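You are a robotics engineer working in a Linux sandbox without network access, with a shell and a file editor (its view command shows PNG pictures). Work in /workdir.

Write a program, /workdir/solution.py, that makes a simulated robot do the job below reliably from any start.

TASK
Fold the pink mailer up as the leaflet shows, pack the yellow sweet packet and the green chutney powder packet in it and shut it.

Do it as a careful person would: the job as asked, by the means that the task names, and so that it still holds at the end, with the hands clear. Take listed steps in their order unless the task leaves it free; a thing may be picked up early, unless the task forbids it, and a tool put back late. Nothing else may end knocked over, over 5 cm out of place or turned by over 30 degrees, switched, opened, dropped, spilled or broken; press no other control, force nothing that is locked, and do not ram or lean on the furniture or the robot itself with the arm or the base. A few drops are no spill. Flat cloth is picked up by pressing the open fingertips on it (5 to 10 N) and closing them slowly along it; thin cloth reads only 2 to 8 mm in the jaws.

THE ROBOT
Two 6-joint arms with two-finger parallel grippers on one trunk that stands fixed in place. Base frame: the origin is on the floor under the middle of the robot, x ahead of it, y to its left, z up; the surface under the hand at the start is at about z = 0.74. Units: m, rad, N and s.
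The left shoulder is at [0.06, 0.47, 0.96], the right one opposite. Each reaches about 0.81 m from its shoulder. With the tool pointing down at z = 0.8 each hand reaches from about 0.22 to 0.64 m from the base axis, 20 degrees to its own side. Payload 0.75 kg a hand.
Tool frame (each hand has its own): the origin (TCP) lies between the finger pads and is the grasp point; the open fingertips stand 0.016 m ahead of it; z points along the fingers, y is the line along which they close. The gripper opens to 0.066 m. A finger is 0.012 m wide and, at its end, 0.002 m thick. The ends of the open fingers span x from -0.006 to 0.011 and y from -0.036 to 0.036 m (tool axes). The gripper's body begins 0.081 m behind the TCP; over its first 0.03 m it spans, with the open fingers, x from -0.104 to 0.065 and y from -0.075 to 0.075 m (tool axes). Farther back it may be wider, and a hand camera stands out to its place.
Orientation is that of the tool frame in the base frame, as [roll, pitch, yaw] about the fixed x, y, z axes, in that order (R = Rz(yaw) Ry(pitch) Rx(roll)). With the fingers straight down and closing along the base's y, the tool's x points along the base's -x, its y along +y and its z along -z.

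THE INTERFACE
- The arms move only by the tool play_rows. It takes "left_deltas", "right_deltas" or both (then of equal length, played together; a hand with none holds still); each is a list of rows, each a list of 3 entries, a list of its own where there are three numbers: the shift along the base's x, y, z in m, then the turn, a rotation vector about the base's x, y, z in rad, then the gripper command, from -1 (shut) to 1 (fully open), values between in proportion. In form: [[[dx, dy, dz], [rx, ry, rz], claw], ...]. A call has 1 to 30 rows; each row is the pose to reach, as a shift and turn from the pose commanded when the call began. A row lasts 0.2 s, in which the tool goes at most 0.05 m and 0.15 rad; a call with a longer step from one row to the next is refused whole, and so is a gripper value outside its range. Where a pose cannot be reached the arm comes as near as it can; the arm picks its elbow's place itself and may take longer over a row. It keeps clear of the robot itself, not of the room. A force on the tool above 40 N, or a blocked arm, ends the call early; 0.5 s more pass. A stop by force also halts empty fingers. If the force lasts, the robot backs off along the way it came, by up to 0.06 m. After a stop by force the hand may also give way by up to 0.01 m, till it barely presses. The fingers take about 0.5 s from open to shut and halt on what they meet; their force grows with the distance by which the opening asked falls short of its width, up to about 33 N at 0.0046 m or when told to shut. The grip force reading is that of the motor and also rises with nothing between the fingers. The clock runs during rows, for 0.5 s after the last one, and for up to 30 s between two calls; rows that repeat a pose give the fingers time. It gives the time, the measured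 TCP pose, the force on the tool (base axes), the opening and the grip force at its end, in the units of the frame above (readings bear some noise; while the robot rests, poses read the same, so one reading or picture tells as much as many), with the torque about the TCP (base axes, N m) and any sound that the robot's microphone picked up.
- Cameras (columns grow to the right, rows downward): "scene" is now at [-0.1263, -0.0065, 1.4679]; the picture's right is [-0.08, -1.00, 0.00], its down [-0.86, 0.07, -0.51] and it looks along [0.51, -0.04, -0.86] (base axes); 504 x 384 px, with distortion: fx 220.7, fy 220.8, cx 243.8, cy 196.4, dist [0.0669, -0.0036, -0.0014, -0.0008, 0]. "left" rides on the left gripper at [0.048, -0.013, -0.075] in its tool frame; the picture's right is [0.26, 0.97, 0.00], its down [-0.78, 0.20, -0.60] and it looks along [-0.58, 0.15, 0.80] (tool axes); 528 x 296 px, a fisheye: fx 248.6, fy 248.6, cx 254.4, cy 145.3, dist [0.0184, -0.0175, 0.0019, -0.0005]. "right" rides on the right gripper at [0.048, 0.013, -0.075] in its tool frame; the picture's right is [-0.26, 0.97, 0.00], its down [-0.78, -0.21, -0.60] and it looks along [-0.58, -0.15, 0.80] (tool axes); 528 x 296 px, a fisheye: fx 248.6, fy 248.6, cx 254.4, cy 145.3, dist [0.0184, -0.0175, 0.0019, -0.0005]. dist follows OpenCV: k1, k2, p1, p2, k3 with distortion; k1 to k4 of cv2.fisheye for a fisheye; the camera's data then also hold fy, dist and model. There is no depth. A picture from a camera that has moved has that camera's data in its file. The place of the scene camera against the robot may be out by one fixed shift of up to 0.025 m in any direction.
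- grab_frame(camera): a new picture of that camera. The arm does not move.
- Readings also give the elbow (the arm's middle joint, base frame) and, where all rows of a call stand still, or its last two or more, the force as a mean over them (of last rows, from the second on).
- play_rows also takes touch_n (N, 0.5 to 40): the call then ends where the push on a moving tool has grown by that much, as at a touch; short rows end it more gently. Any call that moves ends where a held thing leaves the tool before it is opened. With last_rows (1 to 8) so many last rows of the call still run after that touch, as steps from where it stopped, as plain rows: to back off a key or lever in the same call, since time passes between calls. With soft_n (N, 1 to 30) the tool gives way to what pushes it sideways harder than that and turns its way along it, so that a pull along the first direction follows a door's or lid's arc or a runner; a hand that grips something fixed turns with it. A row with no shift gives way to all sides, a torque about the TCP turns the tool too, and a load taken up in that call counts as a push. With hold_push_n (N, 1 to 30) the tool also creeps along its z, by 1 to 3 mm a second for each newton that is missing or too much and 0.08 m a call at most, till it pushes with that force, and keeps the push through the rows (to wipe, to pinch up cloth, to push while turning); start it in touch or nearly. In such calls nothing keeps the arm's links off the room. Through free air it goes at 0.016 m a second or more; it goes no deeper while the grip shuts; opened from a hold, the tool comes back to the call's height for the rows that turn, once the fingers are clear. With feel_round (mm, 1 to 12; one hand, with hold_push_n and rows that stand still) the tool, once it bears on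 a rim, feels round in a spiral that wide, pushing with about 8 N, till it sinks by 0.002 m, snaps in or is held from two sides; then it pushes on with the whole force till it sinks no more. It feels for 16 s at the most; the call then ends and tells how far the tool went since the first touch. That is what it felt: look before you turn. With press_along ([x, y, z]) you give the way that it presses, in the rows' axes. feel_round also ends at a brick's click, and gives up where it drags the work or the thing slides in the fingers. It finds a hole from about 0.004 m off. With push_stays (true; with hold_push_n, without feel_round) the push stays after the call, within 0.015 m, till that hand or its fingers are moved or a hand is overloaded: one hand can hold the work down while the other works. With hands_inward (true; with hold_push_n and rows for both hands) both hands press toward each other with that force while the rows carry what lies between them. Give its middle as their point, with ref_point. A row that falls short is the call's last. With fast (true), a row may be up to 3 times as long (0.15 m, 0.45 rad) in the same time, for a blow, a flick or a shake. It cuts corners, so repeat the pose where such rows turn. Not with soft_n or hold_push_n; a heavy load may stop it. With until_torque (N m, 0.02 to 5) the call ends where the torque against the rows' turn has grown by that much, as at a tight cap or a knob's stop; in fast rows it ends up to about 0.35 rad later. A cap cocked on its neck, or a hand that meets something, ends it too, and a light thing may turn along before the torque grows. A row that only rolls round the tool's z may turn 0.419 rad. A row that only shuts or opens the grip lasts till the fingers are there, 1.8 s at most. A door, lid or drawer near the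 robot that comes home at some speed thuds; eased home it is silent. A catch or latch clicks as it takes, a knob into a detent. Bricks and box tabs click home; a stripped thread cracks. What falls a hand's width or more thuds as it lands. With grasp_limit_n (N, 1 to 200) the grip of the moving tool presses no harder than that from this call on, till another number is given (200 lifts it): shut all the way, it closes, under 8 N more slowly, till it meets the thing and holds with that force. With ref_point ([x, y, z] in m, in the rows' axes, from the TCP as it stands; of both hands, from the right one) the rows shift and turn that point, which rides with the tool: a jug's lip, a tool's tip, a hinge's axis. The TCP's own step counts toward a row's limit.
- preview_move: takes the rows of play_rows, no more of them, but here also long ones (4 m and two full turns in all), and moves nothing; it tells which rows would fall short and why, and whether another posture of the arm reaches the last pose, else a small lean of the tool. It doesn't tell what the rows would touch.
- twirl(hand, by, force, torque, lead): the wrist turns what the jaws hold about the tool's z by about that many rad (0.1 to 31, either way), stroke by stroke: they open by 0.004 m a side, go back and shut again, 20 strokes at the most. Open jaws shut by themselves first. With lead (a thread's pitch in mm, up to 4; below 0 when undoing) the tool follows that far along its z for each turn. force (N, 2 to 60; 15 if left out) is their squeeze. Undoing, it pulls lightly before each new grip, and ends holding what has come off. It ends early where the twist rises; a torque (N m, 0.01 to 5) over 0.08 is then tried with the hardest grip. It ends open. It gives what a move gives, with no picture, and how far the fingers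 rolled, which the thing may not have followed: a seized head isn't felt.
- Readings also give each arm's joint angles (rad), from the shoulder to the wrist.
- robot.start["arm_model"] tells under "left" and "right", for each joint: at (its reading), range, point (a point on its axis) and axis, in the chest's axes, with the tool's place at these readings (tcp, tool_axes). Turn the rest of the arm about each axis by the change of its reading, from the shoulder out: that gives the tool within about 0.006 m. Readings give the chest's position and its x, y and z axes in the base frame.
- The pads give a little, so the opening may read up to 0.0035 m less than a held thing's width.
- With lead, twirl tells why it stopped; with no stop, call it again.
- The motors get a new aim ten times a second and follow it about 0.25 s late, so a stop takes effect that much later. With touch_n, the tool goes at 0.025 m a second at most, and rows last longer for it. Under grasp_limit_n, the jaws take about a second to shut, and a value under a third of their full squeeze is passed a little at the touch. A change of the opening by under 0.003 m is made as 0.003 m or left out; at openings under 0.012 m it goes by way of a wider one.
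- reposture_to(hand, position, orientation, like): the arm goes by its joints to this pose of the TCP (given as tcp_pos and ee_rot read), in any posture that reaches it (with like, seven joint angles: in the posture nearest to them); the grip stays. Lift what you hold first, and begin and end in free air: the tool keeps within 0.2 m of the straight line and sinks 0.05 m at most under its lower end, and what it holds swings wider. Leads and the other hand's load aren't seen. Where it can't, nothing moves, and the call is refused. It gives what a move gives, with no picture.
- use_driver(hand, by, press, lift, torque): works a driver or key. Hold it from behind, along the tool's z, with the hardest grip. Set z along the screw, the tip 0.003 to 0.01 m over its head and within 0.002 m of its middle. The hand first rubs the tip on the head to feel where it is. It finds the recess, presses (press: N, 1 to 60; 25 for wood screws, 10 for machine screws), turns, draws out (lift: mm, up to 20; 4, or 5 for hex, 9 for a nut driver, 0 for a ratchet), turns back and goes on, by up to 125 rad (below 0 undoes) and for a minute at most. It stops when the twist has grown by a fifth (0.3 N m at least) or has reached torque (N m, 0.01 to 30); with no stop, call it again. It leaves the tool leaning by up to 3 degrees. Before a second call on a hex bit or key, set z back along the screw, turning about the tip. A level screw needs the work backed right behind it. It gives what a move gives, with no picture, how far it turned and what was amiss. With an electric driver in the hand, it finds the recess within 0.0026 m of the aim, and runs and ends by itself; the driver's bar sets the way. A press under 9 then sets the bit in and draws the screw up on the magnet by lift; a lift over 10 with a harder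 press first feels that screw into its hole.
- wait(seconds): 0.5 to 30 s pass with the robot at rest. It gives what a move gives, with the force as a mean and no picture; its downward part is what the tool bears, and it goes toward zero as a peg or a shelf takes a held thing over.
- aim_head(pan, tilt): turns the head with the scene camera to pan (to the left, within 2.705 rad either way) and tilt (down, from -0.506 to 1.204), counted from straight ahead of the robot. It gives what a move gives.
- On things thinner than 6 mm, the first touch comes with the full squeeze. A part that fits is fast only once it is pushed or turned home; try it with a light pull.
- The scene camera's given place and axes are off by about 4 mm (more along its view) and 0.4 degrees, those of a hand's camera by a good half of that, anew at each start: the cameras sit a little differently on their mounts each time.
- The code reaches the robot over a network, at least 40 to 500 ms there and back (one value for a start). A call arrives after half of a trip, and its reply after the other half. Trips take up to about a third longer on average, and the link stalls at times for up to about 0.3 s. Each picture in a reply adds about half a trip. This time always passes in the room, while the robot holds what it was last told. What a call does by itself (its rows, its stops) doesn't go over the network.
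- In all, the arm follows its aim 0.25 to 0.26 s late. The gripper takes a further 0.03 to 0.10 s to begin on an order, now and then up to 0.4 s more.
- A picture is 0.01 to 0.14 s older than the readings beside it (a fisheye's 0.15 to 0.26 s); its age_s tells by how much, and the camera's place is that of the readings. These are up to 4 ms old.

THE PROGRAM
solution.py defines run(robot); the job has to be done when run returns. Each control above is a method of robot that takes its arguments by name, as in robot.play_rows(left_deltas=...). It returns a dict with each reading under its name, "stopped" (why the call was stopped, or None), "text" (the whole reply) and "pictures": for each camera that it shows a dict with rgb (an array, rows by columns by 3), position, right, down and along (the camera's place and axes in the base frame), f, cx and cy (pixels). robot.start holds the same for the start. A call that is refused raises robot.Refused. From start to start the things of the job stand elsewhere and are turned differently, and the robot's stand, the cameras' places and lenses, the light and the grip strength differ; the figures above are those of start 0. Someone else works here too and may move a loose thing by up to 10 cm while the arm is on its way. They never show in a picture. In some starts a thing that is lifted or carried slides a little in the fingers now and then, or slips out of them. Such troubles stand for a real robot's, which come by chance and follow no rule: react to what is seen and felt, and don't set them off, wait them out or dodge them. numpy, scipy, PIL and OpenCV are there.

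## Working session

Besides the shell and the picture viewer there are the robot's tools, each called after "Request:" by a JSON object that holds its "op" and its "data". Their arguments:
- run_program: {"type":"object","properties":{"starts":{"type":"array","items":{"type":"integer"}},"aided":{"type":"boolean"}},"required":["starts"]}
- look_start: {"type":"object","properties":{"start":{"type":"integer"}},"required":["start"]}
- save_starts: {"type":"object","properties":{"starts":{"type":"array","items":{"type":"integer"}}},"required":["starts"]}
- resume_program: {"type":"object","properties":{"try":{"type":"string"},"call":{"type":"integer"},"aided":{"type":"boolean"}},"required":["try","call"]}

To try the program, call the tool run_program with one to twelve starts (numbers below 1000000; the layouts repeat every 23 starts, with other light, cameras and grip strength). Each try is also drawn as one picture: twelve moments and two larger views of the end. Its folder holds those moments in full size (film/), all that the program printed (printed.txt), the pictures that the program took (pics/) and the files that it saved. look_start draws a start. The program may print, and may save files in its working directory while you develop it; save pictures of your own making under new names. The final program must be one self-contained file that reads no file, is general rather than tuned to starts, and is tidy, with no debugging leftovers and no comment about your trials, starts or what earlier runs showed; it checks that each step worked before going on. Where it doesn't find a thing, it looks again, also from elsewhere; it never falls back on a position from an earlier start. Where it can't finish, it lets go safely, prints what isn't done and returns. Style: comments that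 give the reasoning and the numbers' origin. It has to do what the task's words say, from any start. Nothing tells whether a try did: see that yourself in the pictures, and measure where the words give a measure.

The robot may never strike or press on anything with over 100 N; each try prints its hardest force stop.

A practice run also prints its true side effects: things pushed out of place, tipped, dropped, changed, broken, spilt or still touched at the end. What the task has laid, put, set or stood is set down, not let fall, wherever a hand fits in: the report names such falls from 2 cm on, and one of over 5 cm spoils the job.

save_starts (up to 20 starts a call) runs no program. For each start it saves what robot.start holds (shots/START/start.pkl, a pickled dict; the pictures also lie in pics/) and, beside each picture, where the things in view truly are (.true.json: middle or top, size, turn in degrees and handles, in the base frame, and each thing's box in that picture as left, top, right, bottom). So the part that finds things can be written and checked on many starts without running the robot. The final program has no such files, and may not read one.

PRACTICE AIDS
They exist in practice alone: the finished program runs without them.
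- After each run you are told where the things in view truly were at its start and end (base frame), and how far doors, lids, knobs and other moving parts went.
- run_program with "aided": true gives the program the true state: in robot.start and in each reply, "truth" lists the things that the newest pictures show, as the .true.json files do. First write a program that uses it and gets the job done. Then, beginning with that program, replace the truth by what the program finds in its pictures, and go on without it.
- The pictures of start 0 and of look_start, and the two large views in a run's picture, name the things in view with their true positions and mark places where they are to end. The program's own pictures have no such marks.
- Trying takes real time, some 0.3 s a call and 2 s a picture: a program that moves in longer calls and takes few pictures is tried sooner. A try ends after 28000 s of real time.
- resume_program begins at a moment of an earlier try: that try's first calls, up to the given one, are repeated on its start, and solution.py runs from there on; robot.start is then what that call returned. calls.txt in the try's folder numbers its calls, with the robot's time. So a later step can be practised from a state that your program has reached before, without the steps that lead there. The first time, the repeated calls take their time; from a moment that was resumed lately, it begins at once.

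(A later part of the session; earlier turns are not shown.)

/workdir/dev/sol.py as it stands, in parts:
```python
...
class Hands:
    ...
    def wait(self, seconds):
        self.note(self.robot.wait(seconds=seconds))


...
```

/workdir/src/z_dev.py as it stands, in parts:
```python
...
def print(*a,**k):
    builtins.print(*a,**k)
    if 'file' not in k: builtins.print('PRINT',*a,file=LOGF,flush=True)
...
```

```bash
cd /workdir && cat src/i_body.py src/j_lid.py
```

```text
# ------------------------------------------------------------------------------------ the box's body

# A crease that is held at an angle for 10 s springs back to 0.6 of it. From there it can be opened by
# about 16 degrees and stays where it is left. So a wall that is to stand upright is bent to 153 degrees.
OVERBEND = 153
SETTING_TIME = 11


def fork(s, angle, radius, v, pitch=0, dip=0, gap=OPEN, push=0, follow=180):
    """A goal for open jaws that come from the side, the lower fingertip behind the back wall or the lid.

    `radius` counts from the back wall's crease. The tool turns with the wall up to the angle `follow`;
    it points toward the crease by `pitch` and toward the card's outside by `dip`.
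    """
    wall = panel("back wall", angle)
    R = panel("back wall", min(angle, follow)).R @ turn(U, s * dip) @ swung(s, pitch, 90, 0)
    return tip(wall([WALL_U + radius, s * v, 0 if angle else 3.5]), R, gap, s, push * wall.R[:, 2])


def lift_lid(job, s):
    """Get a finger under the lid by way of its wing, and bend the back wall so far that both stay in the air."""
    if job.angle("wing", s) + job.angle("back wall") < 7:
        holder = lean(-s, 25, -10, 170)
        job.fly({-s: [tip([170, -s * 45, 70], holder)], s: [tip([180, s * 140, 70], lean(s, 15), OPEN, s)]})
        job.hold(-s, 170, -s * 45, holder)
        job.scoop(s, 180, WING_V, 53.3, top=34, push=4.5)
    holder = lean(-s, 15, 4, 150)
    job.move({s: [tip([178, s * 145, 25], lean(s, 35), OPEN, s), tip([178, s * 145, 8], lean(s, 61), OPEN, s)],
              -s: [job.here(-s, 25 * UP), tip([-15, -s * 20, 30], holder)]}, rest=0)
    job.hold(-s, -15, -s * 20, holder)
    job.move({s: [fork(s, *at) for at in ((0, 121, 140, 0, 29), (0, 121, 112, 0, 29), (8, 121, 105, 0, 24),
                                          (16, 119, 92, 0, 17), (24, 114, 75, 5, 12))]}, step=8)
    raising = [fork(s, *at, 10) for at in ((36, 104, 62, 12), (55, 92, 62, 18), (72, 88, 66, 22), (85, 88, 66, 22))]
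    job.move({s: raising}, step=12)
    job.wait(7)
    job.move({s: [*raising[-2::-1], fork(s, 36, 125, 165, 18, 10)]}, step=20)
    job.move({-s: job.lift_off(-s, 50)}, rest=0)
    job.inspect({"back wall": 43, "lid": 0, "flap": 0, sided(s, "wing"): 12, sided(-s, "wing"): 0,
                 "left back ear": 0, "right back ear": 0})
    require(job.angle("back wall") > 30, "the lid has not stayed up")


def start_front_wall(job, s):
    """Get a finger under the front wall by way of its ear, and bend it enough to leave a gap below its edge."""
    def under(angle, v, dip, force=ZERO):
        point = [-WALL_U, s * v, CARD / 2] + polar(-U, 44, max(angle, 2.5))  # on the table, the tip would jam
        return tip(point, turn(V, 0.85 * angle) @ lean(s, 90 - dip), OPEN, s, force)

    holder = lean(-s, 37, 3, -150)
    job.fly({-s: [tip([-42, -s * 12, 60], holder)], s: [tip([-82, s * 143, 70], lean(s, 15), OPEN, s)]})
    job.hold(-s, -42, -s * 12, holder)
    if job.angle("front ear", s) + job.angle("front wall") < 7:
        job.scoop(s, -82, EAR_V, 50.3, top=34, push=4.2)
    job.move({s: [tip([-100, s * 148, 25], lean(s, 35), OPEN, s), tip([-100, s * 148, 8], lean(s, 61), OPEN, s),
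                  under(0, 144, 29)]}, rest=0)
    job.move({s: [under(0, 95, 29)]}, step=8)
    job.move({s: [under(8, 92, 27, 3 * UP), under(20, 91, 23, 3.5 * UP + U), under(32, 91, 20, 3.2 * UP + 1.8 * U)]},
             step=6)
    job.wait(4)
    job.move({s: [under(20, 91, 23), under(10, 94, 27), under(6, 150, 28)]}, step=15, rest=0)
    job.move({s: [tip([-96, s * 160, 70], lean(s, 30), OPEN, s)], -s: [job.here(-s, 25 * UP)]}, rest=0)
    job.angles.update({"front wall": 15, sided(s, "front ear"): 12, sided(-s, "front ear"): 0})


def fold_front_wall(job, s):
    """Hook a finger under the front wall's edge, raise it and overbend it."""
    def behind(angle, push=0, shift=ZERO):
        """Up to 75 degrees the edge rides on the finger's face; beyond, the fingertip pushes on the wall."""
        tilt, gap = np.interp(angle, (37, 80), (0, 22)), np.interp(angle, (33, 110), (50, 22))
        radius, depth = np.interp(angle, (14, 75, 90), (63, 60, 52)), np.interp(angle, (75, 90), (12, 0))
        point = panel("front wall", angle)([-WALL_U - radius, s * 38, 0]) - depth * UP
        return tip(point + shift, lean(s, tilt, -8, -90), gap, s, polar(-U, push, 90 + max(angle, 50)))

    keep_in_reach(job)
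    if job.angle("front wall") < 10:
        start_front_wall(job, s)
    start, holder = min(job.angle("front wall"), 75), lean(-s, 37, 3, -150)
    job.fly({-s: [tip([25, -s * 18, 28], holder)]})
    job.hold(-s, 25, -s * 18, holder, push=13)  # the bent ear will jack the blank up against this hand
    job.fly({s: [behind(start, 0, [-9, 0, 46])]})
    job.move({s: [behind(start, 0, [-7, 0, -1])]}, rest=0)
    job.move({s: [behind(start, 1), behind(start + 15, 2.8)]}, step=5)
    job.move({s: [behind(angle, max(3, angle / 31)) for angle in np.arange(start + 30, 126, 15)],
              -s: [job.here(-s, force=-13 * UP - 1.5 * U)]}, step=8)
    job.move({s: [behind(angle, angle / 31) for angle in (130, 140, OVERBEND)]}, step=5)
    job.settle(s)
    job.wait(SETTING_TIME)
    job.move({s: [behind(135, 2), behind(110), behind(90), behind(90, 0, -12 * U), behind(90, 0, [-12, 0, 42])]},
             step=12, rest=0)
    job.move({-s: job.lift_off(-s, 75)}, rest=0)
    job.inspect({"front wall": 90, "left front ear": -30, "right front ear": -30})
    require(job.angle("front wall") > 72, "the front wall has not stayed up")


def on_back_wall(s, angle, radius=54, v=72, push=0, off=0):
    """The tool swings as the wall goes over, to keep the gripper's body off the lid."""
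    R = swung(s, *[np.interp(angle, (70, OVERBEND), ends) for ends in ((27, 22), (62, 38), (75, 65))])
    return touch(panel("back wall", angle), WALL_U + radius, s * v, R, push, off)


def on_front_wall(s, angle, radius=55, v=70, push=0, off=0):
    return touch(panel("front wall", angle), -WALL_U - radius, s * v, lean(s, 35, 0, 60), push, off)


def fold_back_wall(job, s):
    """Raise the back wall with open jaws till a fingertip fits behind it, then overbend it with that."""
    def forking(angle, push=0):
        stages = (88, 76, 60, 56), (66, 68, 70, 72), (18, 20, 24, 25), (10, 8, 4, 0)
        return fork(s, angle, *[np.interp(angle, (28, 45, 65, 90), values) for values in stages], 54, push, 95)

    keep_in_reach(job)
    start = np.clip(job.angle("back wall") - 12, 28, 62)
    holder = lean(-s, 50, 0, 70)  # on the far side flap: the lid sweeps over all of the bottom
    job.fly({-s: [tip([0, -s * 160, 90], holder), tip([0, -s * 142, 40], holder)],
             s: [tip([-30, s * 190, 110], lean(s, 30), OPEN), fork(s, start, 110, 175, 18, 10, 54)]})
    job.hold(-s, 0, -s * 142, holder, push=17)
    job.move({s: [forking(max(angle, start)) for angle in (28, 45, 65, 90)]}, step=12)
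    job.move({s: [forking(angle, 2.5) for angle in (105, 120, 130)]}, step=8)
    job.wait(3)
    job.move({s: [*map(forking, (110, 90, 75, 62)), fork(s, 62, 90, 165, 25, 0, 54)]}, step=15, rest=0)
    job.move({s: [on_back_wall(s, 66, 70, 150, off=10), on_back_wall(s, 66, off=6)]}, rest=0)
    job.move({s: [on_back_wall(s, angle, push=(angle - 60) / 20) for angle in (75, 90, 105, 120, 130, 140)]}, step=8)
    job.move({s: [on_back_wall(s, OVERBEND, push=5)]}, step=5)
    job.settle(s)
    job.wait(SETTING_TIME)
    job.move({s: [*[on_back_wall(s, angle, push=max(0, angle - 110) / 15) for angle in (135, 120, 105, 90, 80)],
                  on_back_wall(s, 80, 70, 160, off=8)]}, step=15, rest=0)
    job.move({s: [job.here(s, 60 * UP + 30 * s * V)], -s: job.lift_off(-s, 50)}, rest=0)
    job.inspect({"back wall": 91, "left back ear": -25, "right back ear": -25})
    require(job.angle("back wall") > 72, "the back wall has not stayed up")


def ear_tool(s, end, angle):
    """The tool swings a little as it goes, to keep its body off the platform and off the lid."""
    if end == "back":
        return swung(s, np.interp(angle, (-30, 150), (5, -25)), 54, 8)
    return swung(s, np.interp(angle, (-30, 60), (8, -7)), 57, 81)


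def fold_ear(job, s, end):
    """Get the shut fingertips behind an ear, which the wall's folding has bent back, sweep it in and overbend it."""
    name, wall, outward = sided(s, f"{end} ear"), job.angle(f"{end} wall"), U if end == "back" else -U

    def on_ear(angle, push=0, off=0):
        face = panel(name, wall if angle < 100 else min(wall, 86), angle)
        radius = np.interp(angle, (0, 60), (33, 38))
        return touch(face, (WALL_U + 22) * outward[0], s * (EAR_V + radius), ear_tool(s, end, angle), push, off)

    start = min(job.angle(name), 20)
    edge = panel(name, wall, start)((WALL_U + 25) * outward + s * 138 * V)
    R = ear_tool(s, end, start)
    behind = edge + (14 + 7 * abs(R[0, 0])) * outward  # the fingers are wider than they are thick
    job.move({s: [tip(behind + s * 30 * V + 15 * UP, R), tip(behind + s * 15 * V, R)]}, rest=0)
    job.move({s: [tip(behind - s * 16 * V, R)]}, step=10)
    job.move({s: [on_ear(angle, 1.4) for angle in np.linspace(start, 90, 7)]}, step=7)
    # In front, the fingers' taper bends the ear farther than their tips go.
    job.move({s: [on_ear(angle, 1.8) for angle in (105, 120, 135, 156 if end == "back" else 148)]}, step=8)
    job.wait(SETTING_TIME)
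    job.move({s: [*[on_ear(angle) for angle in (120, 100, 80, 70)], on_ear(70, off=40)]}, step=15, rest=0)
    job.move({s: [tip([0, s * 170, 60], ear_tool(s, "back", 0))]}, rest=0)
    job.angles[name] = 88


def fold_ears(job, s):
    """Fold in both ears of one side, and after the last ones set the front wall upright."""
    keep_in_reach(job)
    holder = lean(-s, 18, -4, 160)
    job.fly({-s: [tip([-50, -s * 170, 100], lean(-s, 25, -8, 150)), tip([-20, -s * 25, 95], holder)],
             s: [tip([-40, s * 170, 100], lean(s, 25, 0, 90)), tip([-90, s * 175, 90], ear_tool(s, "front", 0))]})
    job.hold(-s, -14, -s * 20, holder)
    if job.angle("front ear", s) <= 60:
        fold_ear(job, s, "front")
    if job.angle("back ear", s) <= 60 and job.angle("back wall") > 83:
        # The ear of an upright wall would catch on the side flap with its lower edge: lean the wall back.
        R = swung(s, -18, 54, 8)
        job.move({s: [tip([25, s * 125, 50], R), tip([38, s * 76, 40], R)]}, rest=0)
        job.move({s: [tip([59, s * 76, 40], R, force=1.5 * U)]}, step=6)
        job.move({s: [tip([35, s * 76, 42], R), tip([20, s * 130, 55], R), tip([0, s * 170, 60], ear_tool(s, "back", 0))]},
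                 rest=0)
        job.angles["back wall"] = 79
    if job.angle("back ear", s) <= 60:
        fold_ear(job, s, "back")
    job.angles.update({"front wall": 78, "back wall": 78})
    last = job.angle("front ear", -s) > 60
    if last:
        job.move({s: [on_front_wall(s, 72, v=150, off=10), on_front_wall(s, 72, off=4)]}, rest=0)
        job.move({s: [on_front_wall(s, 82, push=0.5), on_front_wall(s, 90.5, push=1.2)]}, step=5, rest=2)
        job.move({s: [on_front_wall(s, 80, off=3), on_front_wall(s, 80, v=150, off=10)]}, rest=0)
        job.angles["front wall"] = 90
    job.move({-s: [*job.lift_off(-s, 75), tip([-35, -s * 60, 110], holder)]}, rest=0)
    job.inspect({})
    require(min(job.angle("front ear", s), job.angle("back ear", s)) > 60, "an ear has not stayed in")
    require(not last or job.angle("front wall") > 83, "the front wall still leans")


def raise_side(job, s):
    """Scoop a side's inner wall, get a finger under it and stand the outer wall up."""
    def under(angle, kink, radius=32, push=0):
        face = panel(sided(s, "inner wall"), angle, kink / 2, kink / 2)
        return tip(face([0, s * (INNER_V + radius), 0]), lean(s, 61), OPEN, s, push * face.R[:, 2])

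    holder = lean(-s, 12, 0, 160)
    way_in = [tip([-40, -s * 140, 150], lean(-s, 20, 0, 140)), tip([-20, -s * 22, 135], holder)]
    job.fly({-s: way_in,
             s: [tip([-20, s * 190, 150], lean(s, 20, 0, 60), OPEN, s), tip([0, s * 226, 60], lean(s, 15), OPEN, s)]})
    job.hold(-s, -5, -s * 22, holder)
    job.scoop(s, 0, 157, EDGE_V - 157, top=60, push=3.5)
    job.move({s: [tip([0, s * v, w], lean(s, tilt), OPEN, s) for v, w, tilt in ((232, 35, 35), (230, 12, 61), (222, 5, 61))]},
             rest=0)
    job.move({s: [under(0, 10)]}, step=8)
    job.move({s: [under(angle, 15 + angle / 8, push=0.7 + angle / 180) for angle in (8, 20, 32, 45, 60, 75, 85, 95)]},
             step=12)
    job.wait(10)
    job.move({s: [under(80, 20), under(60, 15), under(42, 12), under(36, 12, 90)]}, step=20, rest=0)
    job.move({-s: [job.here(-s), *way_in[::-1]]}, rest=0)
    job.inspect({sided(s, "outer wall"): 52, sided(s, "wall top"): 10, sided(s, "inner wall"): 10})
    require(job.angle("outer wall", s) > 35, "the side has not stayed up")


def side_tool(s, tilt):
    return turn(U, -s * tilt) @ lean(s, 0, np.interp(tilt, (12, 33), (-25, 0)))  # upright, it would meet the lid


def rolling(s, outer, top, inner, radius, tilt, push=0, off=0):
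    """A goal for the inner fingertip on the inner wall; once that points down, the outer one backs the outer wall."""
    face = panel(sided(s, "inner wall"), outer, top, inner)
    point = face([4, s * (INNER_V + radius), -off])
    gap = 48 if outer + top + inner < 190 else min(OPEN, (93 - s * point[1]) / cos(tilt))
    return tip(point, side_tool(s, tilt), gap, -s, push * face.R[:, 2])


def astride(s, w, gap, press=0, rows=1, v=EAR_V):
    """A goal for the jaws astride a finished side wall."""
    return tip([4, s * v, w], side_tool(s, 3), gap, force=-press * UP, rows=rows)


def roll(job, sides, *stages, step=6):
    job.move({s: [rolling(s, *stage) for stage in stages] for s in sides}, step=step)


def side_angles(sides, *angles):
    return {sided(s, name): angle for s in sides for name, angle in zip(("outer wall", "wall top", "inner wall"), angles)}


def crease_sides(job):
    """Bend both inner walls over at once, so that the pushes cancel.

    Straight, they would catch on the wings of an upright lid, so this is done while the back wall still leans.
    """
    job.fly({s: [rolling(s, 48, 5, 10, 100, 45, off=45)] for s in SIDES})
    roll(job, SIDES, (45, 5, 10, 18, 50, 0, 12), step=25)
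    # The crease at the wall's top has to give most, or the tabs will miss their slots: push close to it.
    roll(job, SIDES, (52, 8, 15, 19, 50), (70, 10, 15, 17, 50, 0.5), (85, 12, 15, 14, 50, 1), (91, 18, 15, 12, 50, 2))
    roll(job, SIDES, (91, 35, 15, 12, 48, 4), (91, 55, 18, 12, 46, 4.2), (91, 72, 25, 12, 44, 4.2))
    job.wait(8)
    roll(job, SIDES, (90, 50, 28, 9, 46), (70, 38, 26, 9, 50), (45, 38, 26, 9, 50, 0, 8), step=12)
    job.move({s: [rolling(s, 48, 5, 10, 100, 45, off=45)] for s in SIDES}, rest=0)
    job.inspect(side_angles(SIDES, 52, 40, 28))
    for s in SIDES:
        require(job.angle("wall top", s) + job.angle("inner wall", s) > 30, "an inner wall has not stayed bent")


def right_back_wall(job, s):
    """Set the back wall upright: while it leans, its ears stand so high that the sides cannot close over them."""
    holder = lean(-s, 5, -10, 165)
    way_in = [tip([-40, -s * 140, 150], lean(-s, 20, 0, 140)), tip([-3, -s * 8, 135], holder)]
    way_round = [tip([0, s * 200, 70], lean(s, 48, 0, 70)), on_back_wall(s, 72, v=175, off=8)]
    job.fly({-s: way_in, s: way_round})
    job.hold(-s, -3, -s * 8, holder)
    job.move({s: [on_back_wall(s, 72, off=4)]})
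    job.move({s: [on_back_wall(s, 82, push=0.5), on_back_wall(s, 88, push=0.8)]}, step=5, rest=2)
    job.settle(s)
    job.move({s: [on_back_wall(s, 76, off=3), *way_round[::-1]]}, rest=0)
    job.move({-s: [job.here(-s), *way_in[::-1]]}, rest=0)
    job.inspect({"back wall": 88})
    require(job.angle("back wall") > 83, "the back wall still leans")


def latch(job, s):
    """A light pinch that slides down the double wall draws its two tabs into their slots, with a click each."""
    before = job.clicks
    for _ in range(3):
        job.move({s: [astride(s, 14, 0)]}, rest=3, grasp_limit_n=7)
        job.move({s: [astride(s, 8, 0, 8, rows=4), astride(s, 8, 0, 8, rows=3), astride(s, 6, 0, 13, rows=4)]}, rest=3)
        job.move({s: [astride(s, 7, 18, rows=4)]}, rest=2)
        if job.clicks - before >= 2:
            job.latched.add(s)
            return
        job.move({s: [astride(s, 14, 18, rows=2)]})


def roll_sides(job):
    """Roll the inner walls down over the ears and click their tabs home."""
    if job.angle("back wall") < 85:
        right_back_wall(job, 1 if job.place[1] > 0 else -1)
    sides = [s for s in SIDES if s not in job.latched]
    job.fly({s: [rolling(s, 48, 5, 10, 100, 45, off=45) if s in sides else astride(s, 95, 26)] for s in SIDES})
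    for s in job.latched:
        job.move({s: [astride(s, 14, 26), astride(s, 14, 0)]}, step=12, rest=3)  # this hand only holds the box
    roll(job, sides, (36, 40, 22, 10, 50, 0, 4), step=25)
    roll(job, sides, (52, 42, 22, 9, 50), (70, 47, 24, 9, 50, 1.5), (85, 51, 26, 9, 48, 3), (91, 58, 28, 9, 46, 4.5))
    roll(job, sides, (91, 75, 30, 10, 44, 4.5), (91, 95, 30, 13, 42, 4))
    job.wait(8)
    rolling_down = (91, 93, 32, 28, 34, 3), (90, 92, 42, 40, 22, 2.5), (90, 90, 55, 50, 12, 2), (90, 88, 68, 53, 6, 2)
    roll(job, sides, *rolling_down)
    job.move({s: [astride(s, 12, 26, rows=2, v=80)] for s in sides}, rest=0)
    job.move({s: [astride(s, 14, 0, rows=3)] for s in sides}, rest=4)
    for s in sides:
        latch(job, s)
    job.angles.update(side_angles(job.latched, 90, 90, 90))
    loose = [s for s in sides if s not in job.latched]
    if loose:
        # Drawn straight up, the fingers would take the box along: let the wall open first.
        roll(job, loose, *[stage[:5] for stage in rolling_down[::-1]], (90, 50, 28, 9, 46), (45, 38, 26, 9, 50), step=12)
        job.angles.update(side_angles(loose, 52, 55, 62))
        raise Setback("the tabs have not clicked")
    # A push on the top takes the tabs all the way down.
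    job.move({s: [astride(s, 9, 26), astride(s, 80, 26), astride(s, 80, 0, rows=2, v=84.5), astride(s, 71, 0, v=84.5)]
              for s in SIDES}, step=12, rest=0, grasp_limit_n=200)
    for s in SIDES:
        job.move({s: [astride(s, 66, 0, 16, v=84.5)]}, rest=4)
    job.move({s: [*job.lift_off(s, 20), tip([-30, s * 130, 130], lean(s, 15, -15, 30))] for s in SIDES}, rest=0)
    job.inspect({})
    require(min(job.angle("outer wall", s) for s in SIDES) > 80, "a side has sprung open")


# ------------------------------------------------------------------------------------ the lid

def bend_flap(job):
    """Pinch the flap of the upright lid from both sides and roll it forward.

    It is not overbent: its spring against the front wall is what will keep the lid shut.
    """
    def pinching(s, angle, gap, v=59, press=0, rows=1):
        point = panel("flap", 90, 0, angle)([FLAP_U + 35, s * v, CARD / 2])
        return tip(point, turn(V, -angle) @ lean(s, 90, 0, -90), gap, force=-press * UP, rows=rows)

    keep_in_reach(job)
    start = job.angle("flap")
    job.fly({s: [tip([20, s * 170, 170], lean(s, 50, 0, -20), 40), pinching(s, start, 40, 150)] for s in SIDES})
    job.move({s: [pinching(s, start, 40)] for s in SIDES}, step=15)
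    job.move({s: [pinching(s, start, 0, rows=2)] for s in SIDES}, rest=3)
    job.move({s: [pinching(s, angle, 0, press=3) for angle in np.linspace(start, 103, 8)] for s in SIDES}, step=8)
    job.wait(8)
    job.move({s: [pinching(s, 90, 0, press=3), pinching(s, 75, 0, press=3), pinching(s, 62, 0),
                  pinching(s, 62, 24, rows=2), pinching(s, 62, 24, 150)] for s in SIDES}, step=15)
    job.inspect({"flap": 55})
    require(job.angle("flap") > 35, "the flap has not stayed bent")


# How each hand pinches its wing: tilt, distance from the lid's hinge and from the wing's crease.
# The two differ so that the grippers pass each other when the wings are folded in.
WING_PINCH = {1: (28, 73, 42), -1: (29, 45, 33)}


def on_wing(s, angle, gap, lid=0, off=0, press=0, rows=1):
    tilt, along, radius = WING_PINCH[s]
    R = turn(V, -lid) @ turn(UP, s * angle) @ lean(s, tilt, 0, 90)
    point = panel(sided(s, "wing"), 90, lid, angle)([LID_U + along, s * (WING_V + radius), CARD / 2])
    return tip(point - off * R[:, 2], R, gap, force=-press * UP, rows=rows)


def enter_wings(job):
    """Pinch both wings, fold them in and, still holding them, tip the lid till they are between the side walls."""
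    keep_in_reach(job)
    job.fly({s: [tip([20, s * 200, 170], lean(s, 50), 40), on_wing(s, 3, 40, off=65)] for s in SIDES})
    job.move({s: [on_wing(s, 3, 40)] for s in SIDES}, step=15)
    job.move({s: [on_wing(s, 3, 0, rows=2)] for s in SIDES}, rest=3)
    job.set_place([WORK_X + 2, job.place[1], 0])  # the pinch also pulls the box back into place
    job.move({s: [on_wing(s, angle, 0) for angle in (15, 30, 45, 60, 72, 82, 93)] for s in SIDES}, step=8)
    job.move({s: [on_wing(s, 93, 0, lid) for lid in (8, 16, 24, 33, 40)] for s in SIDES}, step=8)


def tuck_flap(job):
    """Change from the wings to lid and flap, one hand at a time, steer the flap behind the front wall and press."""
    s = -1  # the hand that is deeper in the box lets go first
    flap_tool, lid_tool = lean(s, 16, -24, 90), lean(-s, 48, 15, 90)

    def on_flap(lid, flap, push=0, radius=38, off=0):
        return touch(panel("flap", 90, lid, flap), FLAP_U + radius, 0, flap_tool, push, off)

    def on_lid(lid, push=0, brace=0, off=0):
        """Open jaws astride the hinge: one tip presses the lid, the other keeps the box from sliding back."""
        heel, slope = np.array([WALL_U + 3, 0, 55]), polar(U, 1, 90 + lid)
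        hinge = panel("lid", 90, lid)([LID_U, 0, -4.5]) - heel
        span = hinge + slope * (np.sqrt(OPEN**2 - hinge @ hinge + (hinge @ slope)**2) - hinge @ slope)
        R = turn(V, angle_of(-span[0], span[2])) @ lean(-s, 58, 0, 90)
        return tip(heel - off * R[:, 2], R, OPEN, -s, -brace * U - push * sin(lid) * UP)

    def steer(*stages):
        flap = [on_flap(*stage) for stage in stages]
        job.move({s: flap, -s: [on_lid(stage[0], 2.6, goal.force[0]) for stage, goal in zip(stages, flap)]}, step=5)

    job.move({s: [on_wing(s, 89, 0, 40), on_wing(s, 89, 12, 40, rows=3)],
              -s: [on_wing(-s, 89, 0, 40), on_wing(-s, 89, 0, 41, press=1.5)]}, rest=2)
    job.move({s: [on_wing(s, 88, 12, 40, 60), on_wing(s, 60, 12, 25, 85)]}, step=15, rest=0)
    job.fly({s: [tip([-30, s * 150, 180], lean(s, 25, -15, 60)), on_flap(39, 56, off=30)]})
    job.move({s: [on_flap(39, 56, off=8), on_flap(39, 60, 1)]}, step=10)
    job.move({-s: [on_wing(-s, 89, 10, 41, rows=3)]}, rest=2)
    job.move({-s: [on_wing(-s, 88, 10, 41, 40), on_wing(-s, 55, 12, 30, 70)]}, step=15, rest=0)
    job.fly({-s: [tip([-20, -s * 150, 160], lean(-s, 25, -10, 20)), tip([30, -s * 130, 140], lid_tool, OPEN)]})
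    job.angles.update({"lid": 39, "flap": 60, "left wing": 88, "right wing": 88})
    job.look(-s)
    job.fly({-s: [on_lid(39, off=40)]})
    job.move({-s: [on_lid(39, off=1)]}, step=8)
    steer((41, 60, 1), (45, 70, 1.4), (50, 85, 2))
    steer((52, 100, 2.3), (53, 113, 2.5))
    job.settle(*SIDES)
    steer((58, 113, 2.4), (63, 113, 2.4))
    steer((68, 109, 2))
    job.move({s: [on_flap(69, 97, 0, 36, 4), tip([-85, s * 30, 100], flap_tool)],
              -s: [on_lid(70, 3), on_lid(74, 3.5)]}, step=8)
    job.move({-s: [on_lid(80, 4.5), on_lid(86, 5), on_lid(91, 7)]}, step=5)
    job.wait(12)
    job.move({-s: [on_lid(90), on_lid(90, off=50), tip([20, -s * 170, 140], lid_tool, OPEN)]}, rest=0)
    job.inspect({"lid": 90, "flap": 90})


def shut_lid(job):
    if job.angle("lid") < 30:
        enter_wings(job)
        tuck_flap(job)
    require(job.angle("lid") > 84, "the lid stands ajar")
```

```bash
cd /workdir && ls runs | grep 066 && for s in 52 63; do echo "=== $s"; awk '/^== 12/{f=1} f' runs/066_start$s/log.txt | cut -c1-330 | head -40; done
```

```text
066_start47
066_start49
066_start50
066_start52
066_start53
066_start54
066_start58
066_start59
066_start61
066_start62
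066_start63
066_start64
=== 52
== 12 roll the sides in @314 t=694
315 right_back_wall:5 L(-6,9,134) e(-3,1,-1) F5 g0 R(84,-175,48) e(-1,0,-0) F5 g0 bw=77
316 hold:2 L(-5,9,15) e(-2,1,1) F2 g0 
317 hold:3 L(-6,9,2) e(-3,1,-0) F22 g0 
318 LOOK (392.2,-0.4,0.2) err(0.9,0.4,-0.3) bw80 l-3/-0 f2 lw12 rw-3 lbe87 rbe93/89 fw91 rfe94 lfe94 row50 rwt53/39 riw2/11 low47/51 lwt49/33 liw4/26 mis 219/2368 0.2s 
319 right_back_wall:7 L(-5,9,2) e(-3,1,-0) F21 g0 R(78,-71,49) e(-3,1,-1) F6 g0 bw=78
320 right_back_wall:8 L(-5,9,2) e(-3,1,-0) F21 g0 R(61,-71,55) e(-1,1,-0) F6 g0 rw=3 bw=89
321 settle:14 L(-5,9,2) e(-3,1,-0) F23 g0 R(61,-72,55) e(-1,0,0) F3 g0 rw=2
322 right_back_wall:10 L(-5,9,2) e(-3,1,-0) F23 g0 R(0,-200,70) e(0,0,0) F3 g0 bw=88
323 right_back_wall:11 L(-38,141,152) e(2,1,2) F3 g0 lw=9 rw=1
324 inspect:3 L(-10,215,151) e(0,0,1) F3 g66 R(-10,-216,151) e(0,-1,1) F2 g66 
328 LOOK (392.7,-1.0,0.4) err(1.4,-0.2,-0.1) bw88 l1 f0 lw10 rw2 lbe94/86 rbe95/89 fw90 rfe94 lfe94 row51 rwt52/39 riw0/11 low46/51 lwt57/33 liw-3/26 mis 87/17374 14/18575 275/3167 1.7s 
329 roll_sides:5 L(5,241,104) e(1,1,-1) F1 g49 R(4,-241,105) e(0,-1,1) F2 g49 
330 roll_sides:8 L(3,163,37) e(-1,1,-1) F3 g49 R(0,-163,37) e(-4,-1,-1) F4 g49 
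331 roll_sides:9 L(3,93,50) e(-1,2,-2) F7 g50 R(3,-94,51) e(-1,-3,-2) F11 g50 liw=34 lwt=61 low=90 lbe=90 rbe=90 lw=10 row=90 rwt=67 riw=17
332 roll_sides:10 L(7,86,48) e(3,4,1) F7 g29 R(6,-85,50) e(2,-3,3) F11 g29 liw=42 lwt=88 low=87 lbe=89 rwt=99 riw=20 M=(392,-1,0)
333 wait 8 lwt=90 low=88 lfe=89 rfe=92
334 roll_sides:13 L(6,81,16) e(2,4,1) F4 g32 R(6,-79,17) e(2,-2,2) F4 g32 liw=63 lwt=98 low=89 lfe=90 fw=91 riw=60 rfe=91
  >> stopped in row 2 (left hand): the held thing left the tool; the commanded pose is now the measured one
335 roll_sides:14 L(5,78,16) e(1,-2,4) F6 g25 R(5,-77,17) e(1,3,5) F1 g27 liw=65 lwt=97 rwt=98 riw=62 rfe=90 M=(391,-1,0)
PRINT Trying to roll the sides in: it found no way there; nothing moved.
PRINT Trying to roll the sides in: it found no way there; nothing moved.
PRINT Trying to roll the sides in: it found no way there; nothing moved.
PRINT Trying to roll the sides in: it found no way there; nothing moved.
PRINT Trying to roll the sides in: it found no way there; nothing moved.
PRINT Trying to roll the sides in: it found no way there; nothing moved.
FAILED gave up
PRINT FAILED 12 roll the sides in gave up
=== 63
== 12 roll the sides in @287 t=629
288 right_back_wall:5 L(84,175,48) e(-1,0,-1) F4 g0 R(-6,-7,136) e(-3,1,1) F5 g0 bw=76
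289 hold:2 R(-4,-7,15) e(-1,1,1) F1 g0 
290 hold:3 R(-5,-8,2) e(-2,0,0) F20 g0 
291 LOOK (390.6,3.2,0.8) err(-0.3,1.7,-0.7) bw75 l2 f-1 lw15/12 rw-3 lbe95/90 rbe88 fw90 rfe92 lfe95/91 row50 rwt50/39 riw4/10 low47/51 lwt47/31 liw9/27 mis 74/2633 0.2s 
292 right_back_wall:7 L(79,71,49) e(-2,-1,-1) F6 g0 R(-4,-10,2) e(-1,0,0) F20 g0 
293 right_back_wall:8 L(60,71,54) e(-1,-1,-1) F6 g0 R(-4,-10,2) e(-1,0,0) F21 g0 bw=88 lw=11
294 settle:14 L(61,71,56) e(-1,-1,1) F3 g0 R(-4,-10,2) e(-1,0,0) F20 g0 lw=10
295 settle:14 L(61,71,56) e(-1,-1,1) F5 g0 R(-4,-10,2) e(-1,0,0) F20 g0 
296 settle:14 L(61,71,55) e(-1,-1,0) F2 g0 R(-4,-10,2) e(-1,0,0) F19 g0 
297 settle:14 L(61,71,55) e(0,-1,0) F2 g0 R(-4,-10,2) e(-1,0,0) F21 g0 
298 right_back_wall:10 L(1,201,69) e(1,1,-1) F3 g0 R(-4,-10,2) e(-1,0,0) F21 g0 M=(390,2,1)
299 right_back_wall:11 R(-38,-140,150) e(2,0,0) F4 g0 
300 inspect:3 L(-10,216,150) e(0,1,-0) F3 g66 R(-9,-215,150) e(1,0,0) F4 g66 
304 LOOK (390.7,0.6,1.4) err(0.8,-0.9,-0.1) bw87 l0 f-0 lw10 rw1 lbe107/90 rbe89/86 fw90 rfe92 lfe95/91 row52 rwt56/39 riw-6/10 low46/51 lwt51/31 liw5/27 mis 75/17143 11/19117 269/3381 1.5s 
305 roll_sides:5 L(4,241,104) e(0,0,-0) F2 g48 R(4,-241,104) e(0,0,-0) F1 g48 
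306 roll_sides:8 L(4,163,37) e(0,0,-1) F3 g48 R(3,-162,39) e(-1,0,1) F1 g48 
307 roll_sides:9 L(4,93,51) e(0,1,-1) F8 g48 R(4,-93,50) e(0,-1,-2) F9 g48 rbe=90 row=90 rwt=74 lwt=56 liw=36 low=90 riw=14 lw=11 M=(390,1,1)
308 roll_sides:10 L(8,85,48) e(4,3,1) F8 g28 R(9,-84,49) e(5,-2,2) F8 g29 rwt=98 lwt=86 liw=46 low=87 riw=19 lfe=90 M=(392,0,1)
309 wait 8 lwt=88 low=88 lfe=89 rfe=92 M=(393,0,1)
310 roll_sides:13 L(7,80,16) e(3,3,1) F2 g32 R(8,-81,17) e(4,-4,2) F4 g33 lwt=98 liw=63 low=89 riw=61 lfe=90 bw=87 rfe=91 M=(392,0,1)
  >> stopped in row 2 (left hand): the held thing left the tool; the commanded pose is now the measured one
311 roll_sides:14 L(5,78,14) e(1,-2,2) F0 g27 R(7,-77,16) e(3,3,4) F2 g27 rbe=89 row=89 lwt=97 liw=64 riw=64 rfe=90 M=(391,1,1)
PRINT Trying to roll the sides in: it found no way there; nothing moved.
PRINT Trying to roll the sides in: it found no way there; nothing moved.
PRINT Trying to roll the sides in: it found no way there; nothing moved.
PRINT Trying to roll the sides in: it found no way there; nothing moved.
PRINT Trying to roll the sides in: it found no way there; nothing moved.
PRINT Trying to roll the sides in: it found no way there; nothing moved.
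FAILED gave up
PRINT FAILED 12 roll the sides in gave up
```

```bash
cd /workdir && grep -A1 -h "left the tool" runs/0[3-6]*/log.txt | grep -v "^--" | awk 'NR%2==1{a=$0} NR%2==0{print substr(a,6,36), $2}' | sort | uniq -c | sort -rn | head -30; echo; cat runs/066_start52/calls.txt | tail -12 | cut -c1-200
```

```text
      1 stopped in row 8 (left hand): the he put_down:5
      1 stopped in row 8 (left hand): the he pack:9
      1 stopped in row 8 (left hand): the he fetch:15
      1 stopped in row 4 (right hand): the h fetch:12
      1 stopped in row 2 (right hand): the h stopped
      1 stopped in row 2 (left hand): the he stopped
      1 stopped in row 2 (left hand): the he roll_sides:14
      1 stopped (right hand): the held thing roll_sides:14
      1 stopped (left hand): the held thing  roll_sides:14
      1 oll_sides:14 L(6,79,18) e(2,-1,6) F9 stopped
      1 oll_sides:14 L(6,78,17) e(2,-2,5) F2 stopped
      1 oll_sides:14 L(5,78,16) e(1,-2,4) F6 stopped
      1 oll_sides:14 L(5,78,14) e(1,-2,2) F3 stopped

324 719.9 s play_rows
325 721.1 s wait
326 721.2 s grab_frame
327 721.5 s grab_frame
328 721.8 s grab_frame
329 727.2 s play_rows
330 729.1 s play_rows
331 733.0 s play_rows
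332 734.7 s play_rows
333 743.4 s wait
334 748.3 s play_rows
335 750.1 s play_rows
```

```bash
cd /workdir && cat src/h_packets.py
```

```text
# ------------------------------------------------------------------------------------ the packets

GRIP = 5  # N: carries a packet and leaves no dent
GRIP_HEIGHT = 4.5  # of the fingertips above a packet's foot
BOX_SLANT = (0, -15)  # in the box the wrist leans toward the robot, to keep its camera off the upright lid
CARRY_HEIGHT = 100  # clears the 65 mm walls even with a packet that has slid or tipped in the jaws
LANE_V = 29  # a packet's middle in the box: as far out as the fingers' taper allows
PLATFORM = grid(range(120, 181, 20), range(-500, 501, 10), 93).reshape(-1, 3)  # the robot's, over the table's edge
# The fingers' roots, their rail and the cameras, as lowest and highest corners in the tool's axes.
GRIPPER_BLOCKS = np.array([[(-29, -57, -81), (29, 57, -40)], [(-25, -75, -200), (20, 75, -81)],
                           [(-114, -25, -200), (0, 25, -97)], [(0, -25, -200), (64, 25, -74)]])


def over(place, slant, height, gap):
    """A goal for jaws astride a packet at a place; `slant` is the wrist's lean across and along the packet."""
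    R = turn(UP, place[2]) @ lean(1, *slant, 180)
    return tip([*place[:2], height + OPEN / 2 * abs(R[2, 1])], R, gap)


def clearance(goals, points):
    """How far the gripper stays from some points on its way through goals."""
    local = np.vstack([goal.pose.inverse()(points) for goal in goals])
    return min(np.maximum(low - local, local - high).max(axis=1).min() for low, high in GRIPPER_BLOCKS)


def ease(job, s, goals):
    """How well an arm can follow goals in the world frame, and how well it avoids the card; below 0 it cannot."""
    arm = job.arms[s]
    jump = abs(np.diff([arm.joints(goal.pose) for goal in goals], axis=0)).max()
    card = np.vstack([points for points, _ in card_faces(job.place, job.angles)])
    return (min(0.3, 2 - jump, (clearance(goals, PLATFORM) - 5) / 50, *[arm.room(goal.pose) for goal in goals]),
            min(0, (clearance(goals, card) - 5) / 50))


def hover(place, slant):
    """From here the hand's camera sees the whole of a packet."""
    return over([*on_table(place)(25 * U)[:2], place[2]], slant, 75, OPEN)


def pick(job, s, place, slant):
    """Grip a packet that was seen at a place, after a close look; returns where the jaws took it."""
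    packet = job.packets[s]
    job.fly({s: [over(place, slant, 115, OPEN), hover(place, slant)]})
    job.wait(0.5)
    seen, shown = job.eyes.view(s).find_packet(packet)
    require(shown > 0.7, f"the {packet.colour} packet has gone")
    change = seen - place
    change[2] = (change[2] + 90) % 180 - 90
    require(norm(change) < 25, f"the {packet.colour} packet has moved")
    place = place + change
    job.move({s: [over(place, slant, packet.height + 8, OPEN)]}, rest=2)
    # A last look at the half of the top that the camera still sees: someone may have moved it meanwhile.
    view = job.eyes.view(s)
    top = grid(np.linspace(-0.4, 0, 9) * packet.length, np.linspace(-0.4, 0.4, 9) * packet.width, packet.height)
    covered = sample(grow(view.masks[packet.colour], 4), view.project(on_table(place)(top)))
    require(covered.mean() > 0.9, f"the {packet.colour} packet has moved")
    job.move({s: [over(place, slant, GRIP_HEIGHT, OPEN)]}, step=12)
    job.move({s: [over(place, slant, GRIP_HEIGHT, 0)]}, rest=6, grasp_limit_n=GRIP)
    require_held(job, s)
    return place


def require_held(job, s):
    packet = job.packets[s]
    require(abs(job.arms[s].width - packet.width) < 8, f"the {packet.colour} packet is not in the jaws")


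def let_go(job, s, gap):
    require(job.fingertip(s)[2] < 14, f"the {job.packets[s].colour} packet has not come down")
    job.arms[s].gap = job.arms[s].width
    job.move({s: [job.here(s, gap=gap)._replace(rows=2)]}, rest=3)
    job.move({s: [job.here(s, 35 * UP)]}, step=15, rest=0, grasp_limit_n=200)


def park(job, s):
    """Carry a packet, just above the table, to its corner beside the leaflet."""
    def route(start, end, slant):
        corner = np.array([start[0], s * max(s * start[1], s * end[1]), start[2]])  # round the mailer, not over it
        return [over(place, slant, 18, 0) for place in (start, *np.linspace(corner, end, 7))]

    def merit(start, end, slant):
        reach, room = ease(job, s, [hover(start, slant), over(start, slant, 4, 0), *route(start, end, slant)])
        return reach > 0, reach + room - np.abs(slant) @ [0.012, 0.002]

    job.frame = Pose()
    seen, spot = job.seen_at[s], job.parking[s]
    slants = [(across, along) for across in (0, -8, 8) for along in (0, -12, 12, -24, 24, -36)]
    plans = [(seen + [0, 0, half], spot + [0, 0, end], slant) for slant in slants for half in (0, 180)
             for end in range(-360, 361, 180) if abs(seen[2] + half - end) <= 180]
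    start, end, slant = max(plans, key=lambda plan: merit(*plan))
    require(merit(start, end, slant)[0], f"the {job.packets[s].colour} packet is out of reach")
    job.move({s: route(pick(job, s, start, slant), end, slant)}, step=20)
    require_held(job, s)
    job.move({s: [over(end, slant, 4, 0)]}, step=6)
    let_go(job, s, OPEN)
    job.seen_at[s] = spot
    job.fly({s: [over(end, slant, 130, OPEN)]})
    job.set_place(job.place)
    job.fly({s: [lookout(s)]})


def put_down(job, s):
    """Set down a packet that a setback has left in the jaws; beside the box, if it is over it."""
    u, v, w = job.fingertip(s)
    if job.latched and abs(u) < 130 and s * v < 200:
        up = (CARRY_HEIGHT + 15 - w) * UP
        job.move({s: [job.here(s, up), job.here(s, up + (s * 220 - v) * V - (u + 25) * U)]}, step=15)
    job.move({s: [job.here(s, (6 - job.fingertip(s)[2]) * UP)]}, step=12)
    let_go(job, s, OPEN)


def outline(job, s):
    """A packet's corners in the world frame."""
    packet = job.packets[s]
    return on_table(job.seen_at[s])(rim(rectangle(-1, 1, -1, 1), 9) * [packet.length / 2, packet.width / 2, 0])


def clear_way(job):
    """Park the packets that lie where the card or the hands will pass."""
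    for s in job.packets:
        xs, ys, _ = outline(job, s).T
        if xs.min() < WORK_X + 140 or (s * (ys - job.work_y)).min() < 165:
            park(job, s)


def seat_in_jaws(job, s):
    """How far toward the lid a held packet sits from the jaws' middle; the hand's camera sees its near end."""
    packet, view = job.packets[s], job.eyes.view(s)
    us = np.arange(-90, -10)
    top = job.frame(job.fingertip(s) + grid(us, np.arange(-12, 13, 3), packet.height - GRIP_HEIGHT))
    ends = us[sample(view.masks[packet.colour], view.project(top)).argmax(axis=0)]
    return np.median(ends) + packet.length / 2


def fetch(job, s):
    """Pick a packet up and carry it round the lid's wing and over the side wall, as low as it can go."""
    def merit(place):
        reach, room = ease(job, s, [hover(place, BOX_SLANT), over(place, BOX_SLANT, GRIP_HEIGHT, 0)])
        return reach > 0.05 and room == 0, cos(place[2])

    def best_grip():
        return max((job.seen_at[s] + [0, 0, half] for half in (0, 180)), key=merit)

    if not merit(best_grip())[0]:
        park(job, s)
    job.frame = Pose()
    job.move({s: [over(pick(job, s, best_grip(), BOX_SLANT), BOX_SLANT, 35, 0)]}, step=15)
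    require_held(job, s)
    job.set_place(job.place)
    u, v, _ = job.fingertip(s)
    # The hand turns where its cameras, 117 mm from its axis, clear the wing.
    job.fly({s: [job.here(s, s * max(0, 265 - s * v) * V),
                 *[over([at, s * 265, 0], BOX_SLANT, 35, 0) for at in (np.clip(u, -25, 160), -25)]]})
    require_held(job, s)
    job.look()
    way = (-25, 235, 40), (-25, 165, CARRY_HEIGHT), (0, LANE_V, CARRY_HEIGHT)
    job.move({s: [over([u, s * v, 0], BOX_SLANT, w, 0) for u, v, w in way]})


def lay_in(job, s):
    """Lower the held packet midway between the front and back walls, and leave it close to the back one."""
    require_held(job, s)
    packet, seat = job.packets[s], seat_in_jaws(job, s)
    require(abs(seat) < 15, f"the {packet.colour} packet has slid in the jaws")
    way = (4, job.fingertip(s)[2] - 4), (4, 12), (11, 10), (11, CARD + GRIP_HEIGHT - 0.5)  # the arm trails by 4
    job.move({s: [over([u - seat, s * LANE_V, 0], BOX_SLANT, w, 0) for u, w in way]}, step=12)
    let_go(job, s, packet.width + 4)
    job.move({s: [over([-3, s * LANE_V, 0], BOX_SLANT, 75, packet.width + 4)]}, step=20, rest=0)


def stowed(job, s):
    """Whether a packet leaves room for the flap, and for the other packet if that is still to come.

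    The hand looks from right above it: from anywhere else the walls hide much of it.
    """
    packet = job.packets[s]
    job.move({s: [over([-3, s * LANE_V, 0], BOX_SLANT, 110, OPEN)]}, step=20)
    job.wait(0.5)
    place, shown = job.look(s)[0].find_packet(packet)
    require(shown > 0.7, f"the {packet.colour} packet does not lie flat in the box")
    job.seen_at[s] = place
    us, vs, _ = job.frame.inverse()(outline(job, s)).T
    return in_box(job, s) and us.min() > 2 * CARD - WALL_U and (len(job.packets) == 1 or (s * vs).min() > -8)


def in_box(job, s):
    return (abs(job.frame.inverse()(outline(job, s)).mean(axis=0)[:2]) < [WALL_U, SIDE_V]).all()


def grip_in_box(job, s):
    """Lift a packet that lies in the box, but not where it should."""
    u, v, _ = job.frame.inverse()(outline(job, s)).mean(axis=0)
    place, gap = [u, v, (job.seen_at[s][2] - job.place[2] + 90) % 180 - 90], job.packets[s].width + 8
    require(abs(u) < 20 and abs(v) + gap / 2 < 78 and abs(place[2]) < 25, "the fingers do not fit round the packet")
    job.move({s: [over(place, BOX_SLANT, 85, gap), over(place, BOX_SLANT, CARD + GRIP_HEIGHT, gap)]}, step=10)
    job.move({s: [over(place, BOX_SLANT, CARD + GRIP_HEIGHT, 0)]}, rest=6, grasp_limit_n=GRIP)
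    job.move({s: [over([0, s * LANE_V, 0], BOX_SLANT, 16, 0)]}, step=6)


def pack(job, s):
    """Lay a packet in its half of the box."""
    keep_in_reach(job)
    beside = over([-15, s * 150, 0], BOX_SLANT, 120, OPEN)
    if in_box(job, s):  # it has slipped out of the jaws there
        job.move({s: [beside]}, rest=0)
    else:
        fetch(job, s)
        lay_in(job, s)
    if not stowed(job, s):
        grip_in_box(job, s)
        lay_in(job, s)
        require(stowed(job, s), f"the {job.packets[s].colour} packet does not lie in its place")
    job.move({s: [beside]}, rest=0)
    job.inspect({})
    del job.packets[s]
```

```bash
cd /workdir && cat mk2 && cp solution.py /tmp/keep_solution.py && cat > solution.py <<'EOF'
import numpy as np
def run(robot):
    r0=robot.start; print(r0['text'][:100], r0['stopped'])
    P=lambda r:np.round(np.r_[r['left_tcp_pos'],r['right_tcp_pos']]*1000,1)
    print('start',P(r0))
    print('wait',P(robot.wait(seconds=1)))
    z=[0,0,0]
    L=[[[0,0,0.02*k],z,0.3] for k in range(0,7)]+[[[0,0.02*k,0.12],z,0.3] for k in range(1,6)]
    R=[[[a[0],-a[1],a[2]],b,c] for a,b,c in L]
    robot.play_rows(left_deltas=L,right_deltas=R)
    def wig():
        W=[[[0.02,0.02,0.02],z,0.3],[[0.02,0.02,0.02],z,0.3],[[0.01,0.01,0.01],z,0.3],[z,z,0.3],[z,z,0.3],[z,z,0.3]]
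        r=robot.play_rows(left_deltas=W,right_deltas=W); return P(r),r['left_ee_rot'],r['right_ee_rot']
    print('rel',wig())
    for h,s in(('left',1),('right',-1)):
        robot.reposture_to(hand=h,position=(np.array(r0[h+'_tcp_pos'])+[0,0.1*s,0.12]).tolist(),orientation=r0[h+'_ee_rot'])
    print('abs',wig())
    raise SystemError('probe only')
EOF
```

```text
#!/bin/bash
cd /workdir; f=""; for a in "$@"; do f="$f src/$a.py"; done; cat src/[a-m]_*.py $f > solution.py; python3 -m py_compile solution.py
cat src/[a-m]_*.py > dev/sol.py
```

Request:
{"op": "resume_program", "data": {"try": "066_start52", "call": 335, "aided": true}}

```text
start 52: the program crashed; ended at 761 s after 6 calls; force stops 0; side effects: none; picture: runs/067_start52/film.png
truly, at the start (base frame, m): pink mailer middle [0.294, -0.01, 0.741], turned -118.0 degrees; yellow sweet packet middle [0.522, 0.22, 0.751], turned -86.0 degrees; pink mailer inside top [0.297, -0.012, 0.743], turned -118.0 degrees; green chutney powder packet middle [0.32, -0.263, 0.749], turned -11.0 degrees; pink mailer left inner wall middle [0.382, 0.159, 0.741], turned to 0.0 degrees (shut 90.0, open 0.0); pink mailer left wall top middle [0.366, 0.129, 0.741], turned to 0.0 degrees (shut 90.0, open 0.0); pink mailer left outer wall middle [0.35, 0.098, 0.741], turned to -0.0 degrees (shut 90.0, open 0.0); pink mailer left front ear middle [0.269, 0.129, 0.741], turned to -0.0 degrees (shut 90.0, open 0.0); pink mailer left back ear middle [0.422, 0.049, 0.741], turned to 0.0 degrees (shut 90.0, open 0.0); pink mailer right back ear middle [0.318, -0.15, 0.741], turned to 0.0 degrees (shut 90.0, open 0.0); pink mailer left lid wing middle [0.496, 0.0, 0.741], turned to 0.0 degrees (shut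 90.0, open 0.0); pink mailer front wall middle [0.216, 0.03, 0.741], turned to 0.0 degrees (shut 90.0, open 0.0); pink mailer right lid wing middle [0.401, -0.182, 0.741], turned to 0.0 degrees (shut 90.0, open 0.0); pink mailer right outer wall middle [0.237, -0.119, 0.741], turned to -0.0 degrees (shut 90.0, open 0.0); pink mailer right wall top middle [0.221, -0.15, 0.741], turned to 0.0 degrees (shut 90.0, open 0.0); pink mailer back wall middle [0.372, -0.051, 0.741], turned to -0.0 degrees (shut 90.0, open 0.0)
truly, at the end (base frame, m): pink mailer middle [0.389, 0.002, 0.741], turned -89.0 degrees; yellow sweet packet middle [0.589, 0.283, 0.751], turned 0.0 degrees; pink mailer inside top [0.393, 0.002, 0.743], turned -89.0 degrees; green chutney powder packet middle [0.589, -0.277, 0.749], turned 180.0 degrees; pink mailer right wall top middle [0.391, -0.127, 0.794], turned to 58.8 degrees (shut 90.0, open 0.0); pink mailer left lid wing middle [0.448, 0.105, 0.86], turned to 9.7 degrees (shut 90.0, open 0.0); pink mailer right inner wall middle [0.39, -0.1, 0.816], turned to 33.4 degrees (shut 90.0, open 0.0); pink mailer right lid wing middle [0.454, -0.1, 0.86], turned to 1.4 degrees (shut 90.0, open 0.0); pink mailer left inner wall middle [0.388, 0.104, 0.815], turned to 35.6 degrees (shut 90.0, open 0.0); pink mailer left wall top middle [0.387, 0.131, 0.794], turned to 57.0 degrees (shut 90.0, open 0.0); pink mailer right outer wall middle [0.391, -0.108, 0.766], turned to 51.8 degrees (shut 90.0, open 0.0); pink mailer left outer wall middle [0.387, 0.112, 0.766], turned to 51.7 degrees (shut 90.0, open 0.0); pink mailer right front ear middle [0.359, -0.086, 0.771], turned to 89.2 degrees (shut 90.0, open 0.0); pink mailer right back ear middle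 [0.424, -0.086, 0.773], turned to 88.6 degrees (shut 90.0, open 0.0); pink mailer left back ear middle [0.421, 0.092, 0.773], turned to 85.5 degrees (shut 90.0, open 0.0); pink mailer left front ear middle [0.357, 0.089, 0.771], turned to 89.1 degrees (shut 90.0, open 0.0)
truly, parts that move: pink mailer left inner wall turns from 90 (shut) to 0 (open) degrees: 0 at the start, 0 to 66 on the way, 35.6 at the end; pink mailer left wall top turns from 90 (shut) to 0 (open) degrees: 0 at the start, 0 to 98.2 on the way, 57 at the end; pink mailer left outer wall turns from 90 (shut) to 0 (open) degrees: -0 at the start, -0.1 to 90.4 on the way, 51.7 at the end; pink mailer left front ear turns from 90 (shut) to 0 (open) degrees: -0 at the start, -50.1 to 152.5 on the way, 89.1 at the end; pink mailer left back ear turns from 90 (shut) to 0 (open) degrees: 0 at the start, -51.5 to 143.5 on the way, 85.5 at the end; pink mailer right back ear turns from 90 (shut) to 0 (open) degrees: 0 at the start, -53.3 to 148.6 on the way, 88.6 at the end; pink mailer left lid wing turns from 90 (shut) to 0 (open) degrees: 0 at the start, 0 to 32.9 on the way, 9.7 at the end; pink mailer front wall turns from 90 (shut) to 0 (open) degrees: 0 at the start, 0 to 152.4 on the way, 91.1 at the end
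t: 750.1
left_tcp_pos: [0.3858, 0.0778, 0.772]
left_ee_rot: [-3.045, 0.436, -3.101]
left_force: [-1. stopped in row 2 (left hand): the held thing left the tool; the commanded pose is now the measured one
start [385.8  77.8 772.  387.3 -71.2 774. ]
wait [385.8  77.8 772.  387.3 -71.3 774. ]
rel (array([ 389.3,  175.7,  900.5,  388.7, -166.6,  892.4]), [-3.033, 0.442, -3.094], [3.086, 0.454, -3.069])
abs (array([ 386.9,  179.6,  888.5,  385.6, -172.5,  880.9]), [-3.051, 0.429, -3.102], [3.109, 0.442, -3.067])
Traceback (most recent call last):
  File "solution.py", line 18, in run
    raise SystemError('probe only')
SystemError: probe only
```

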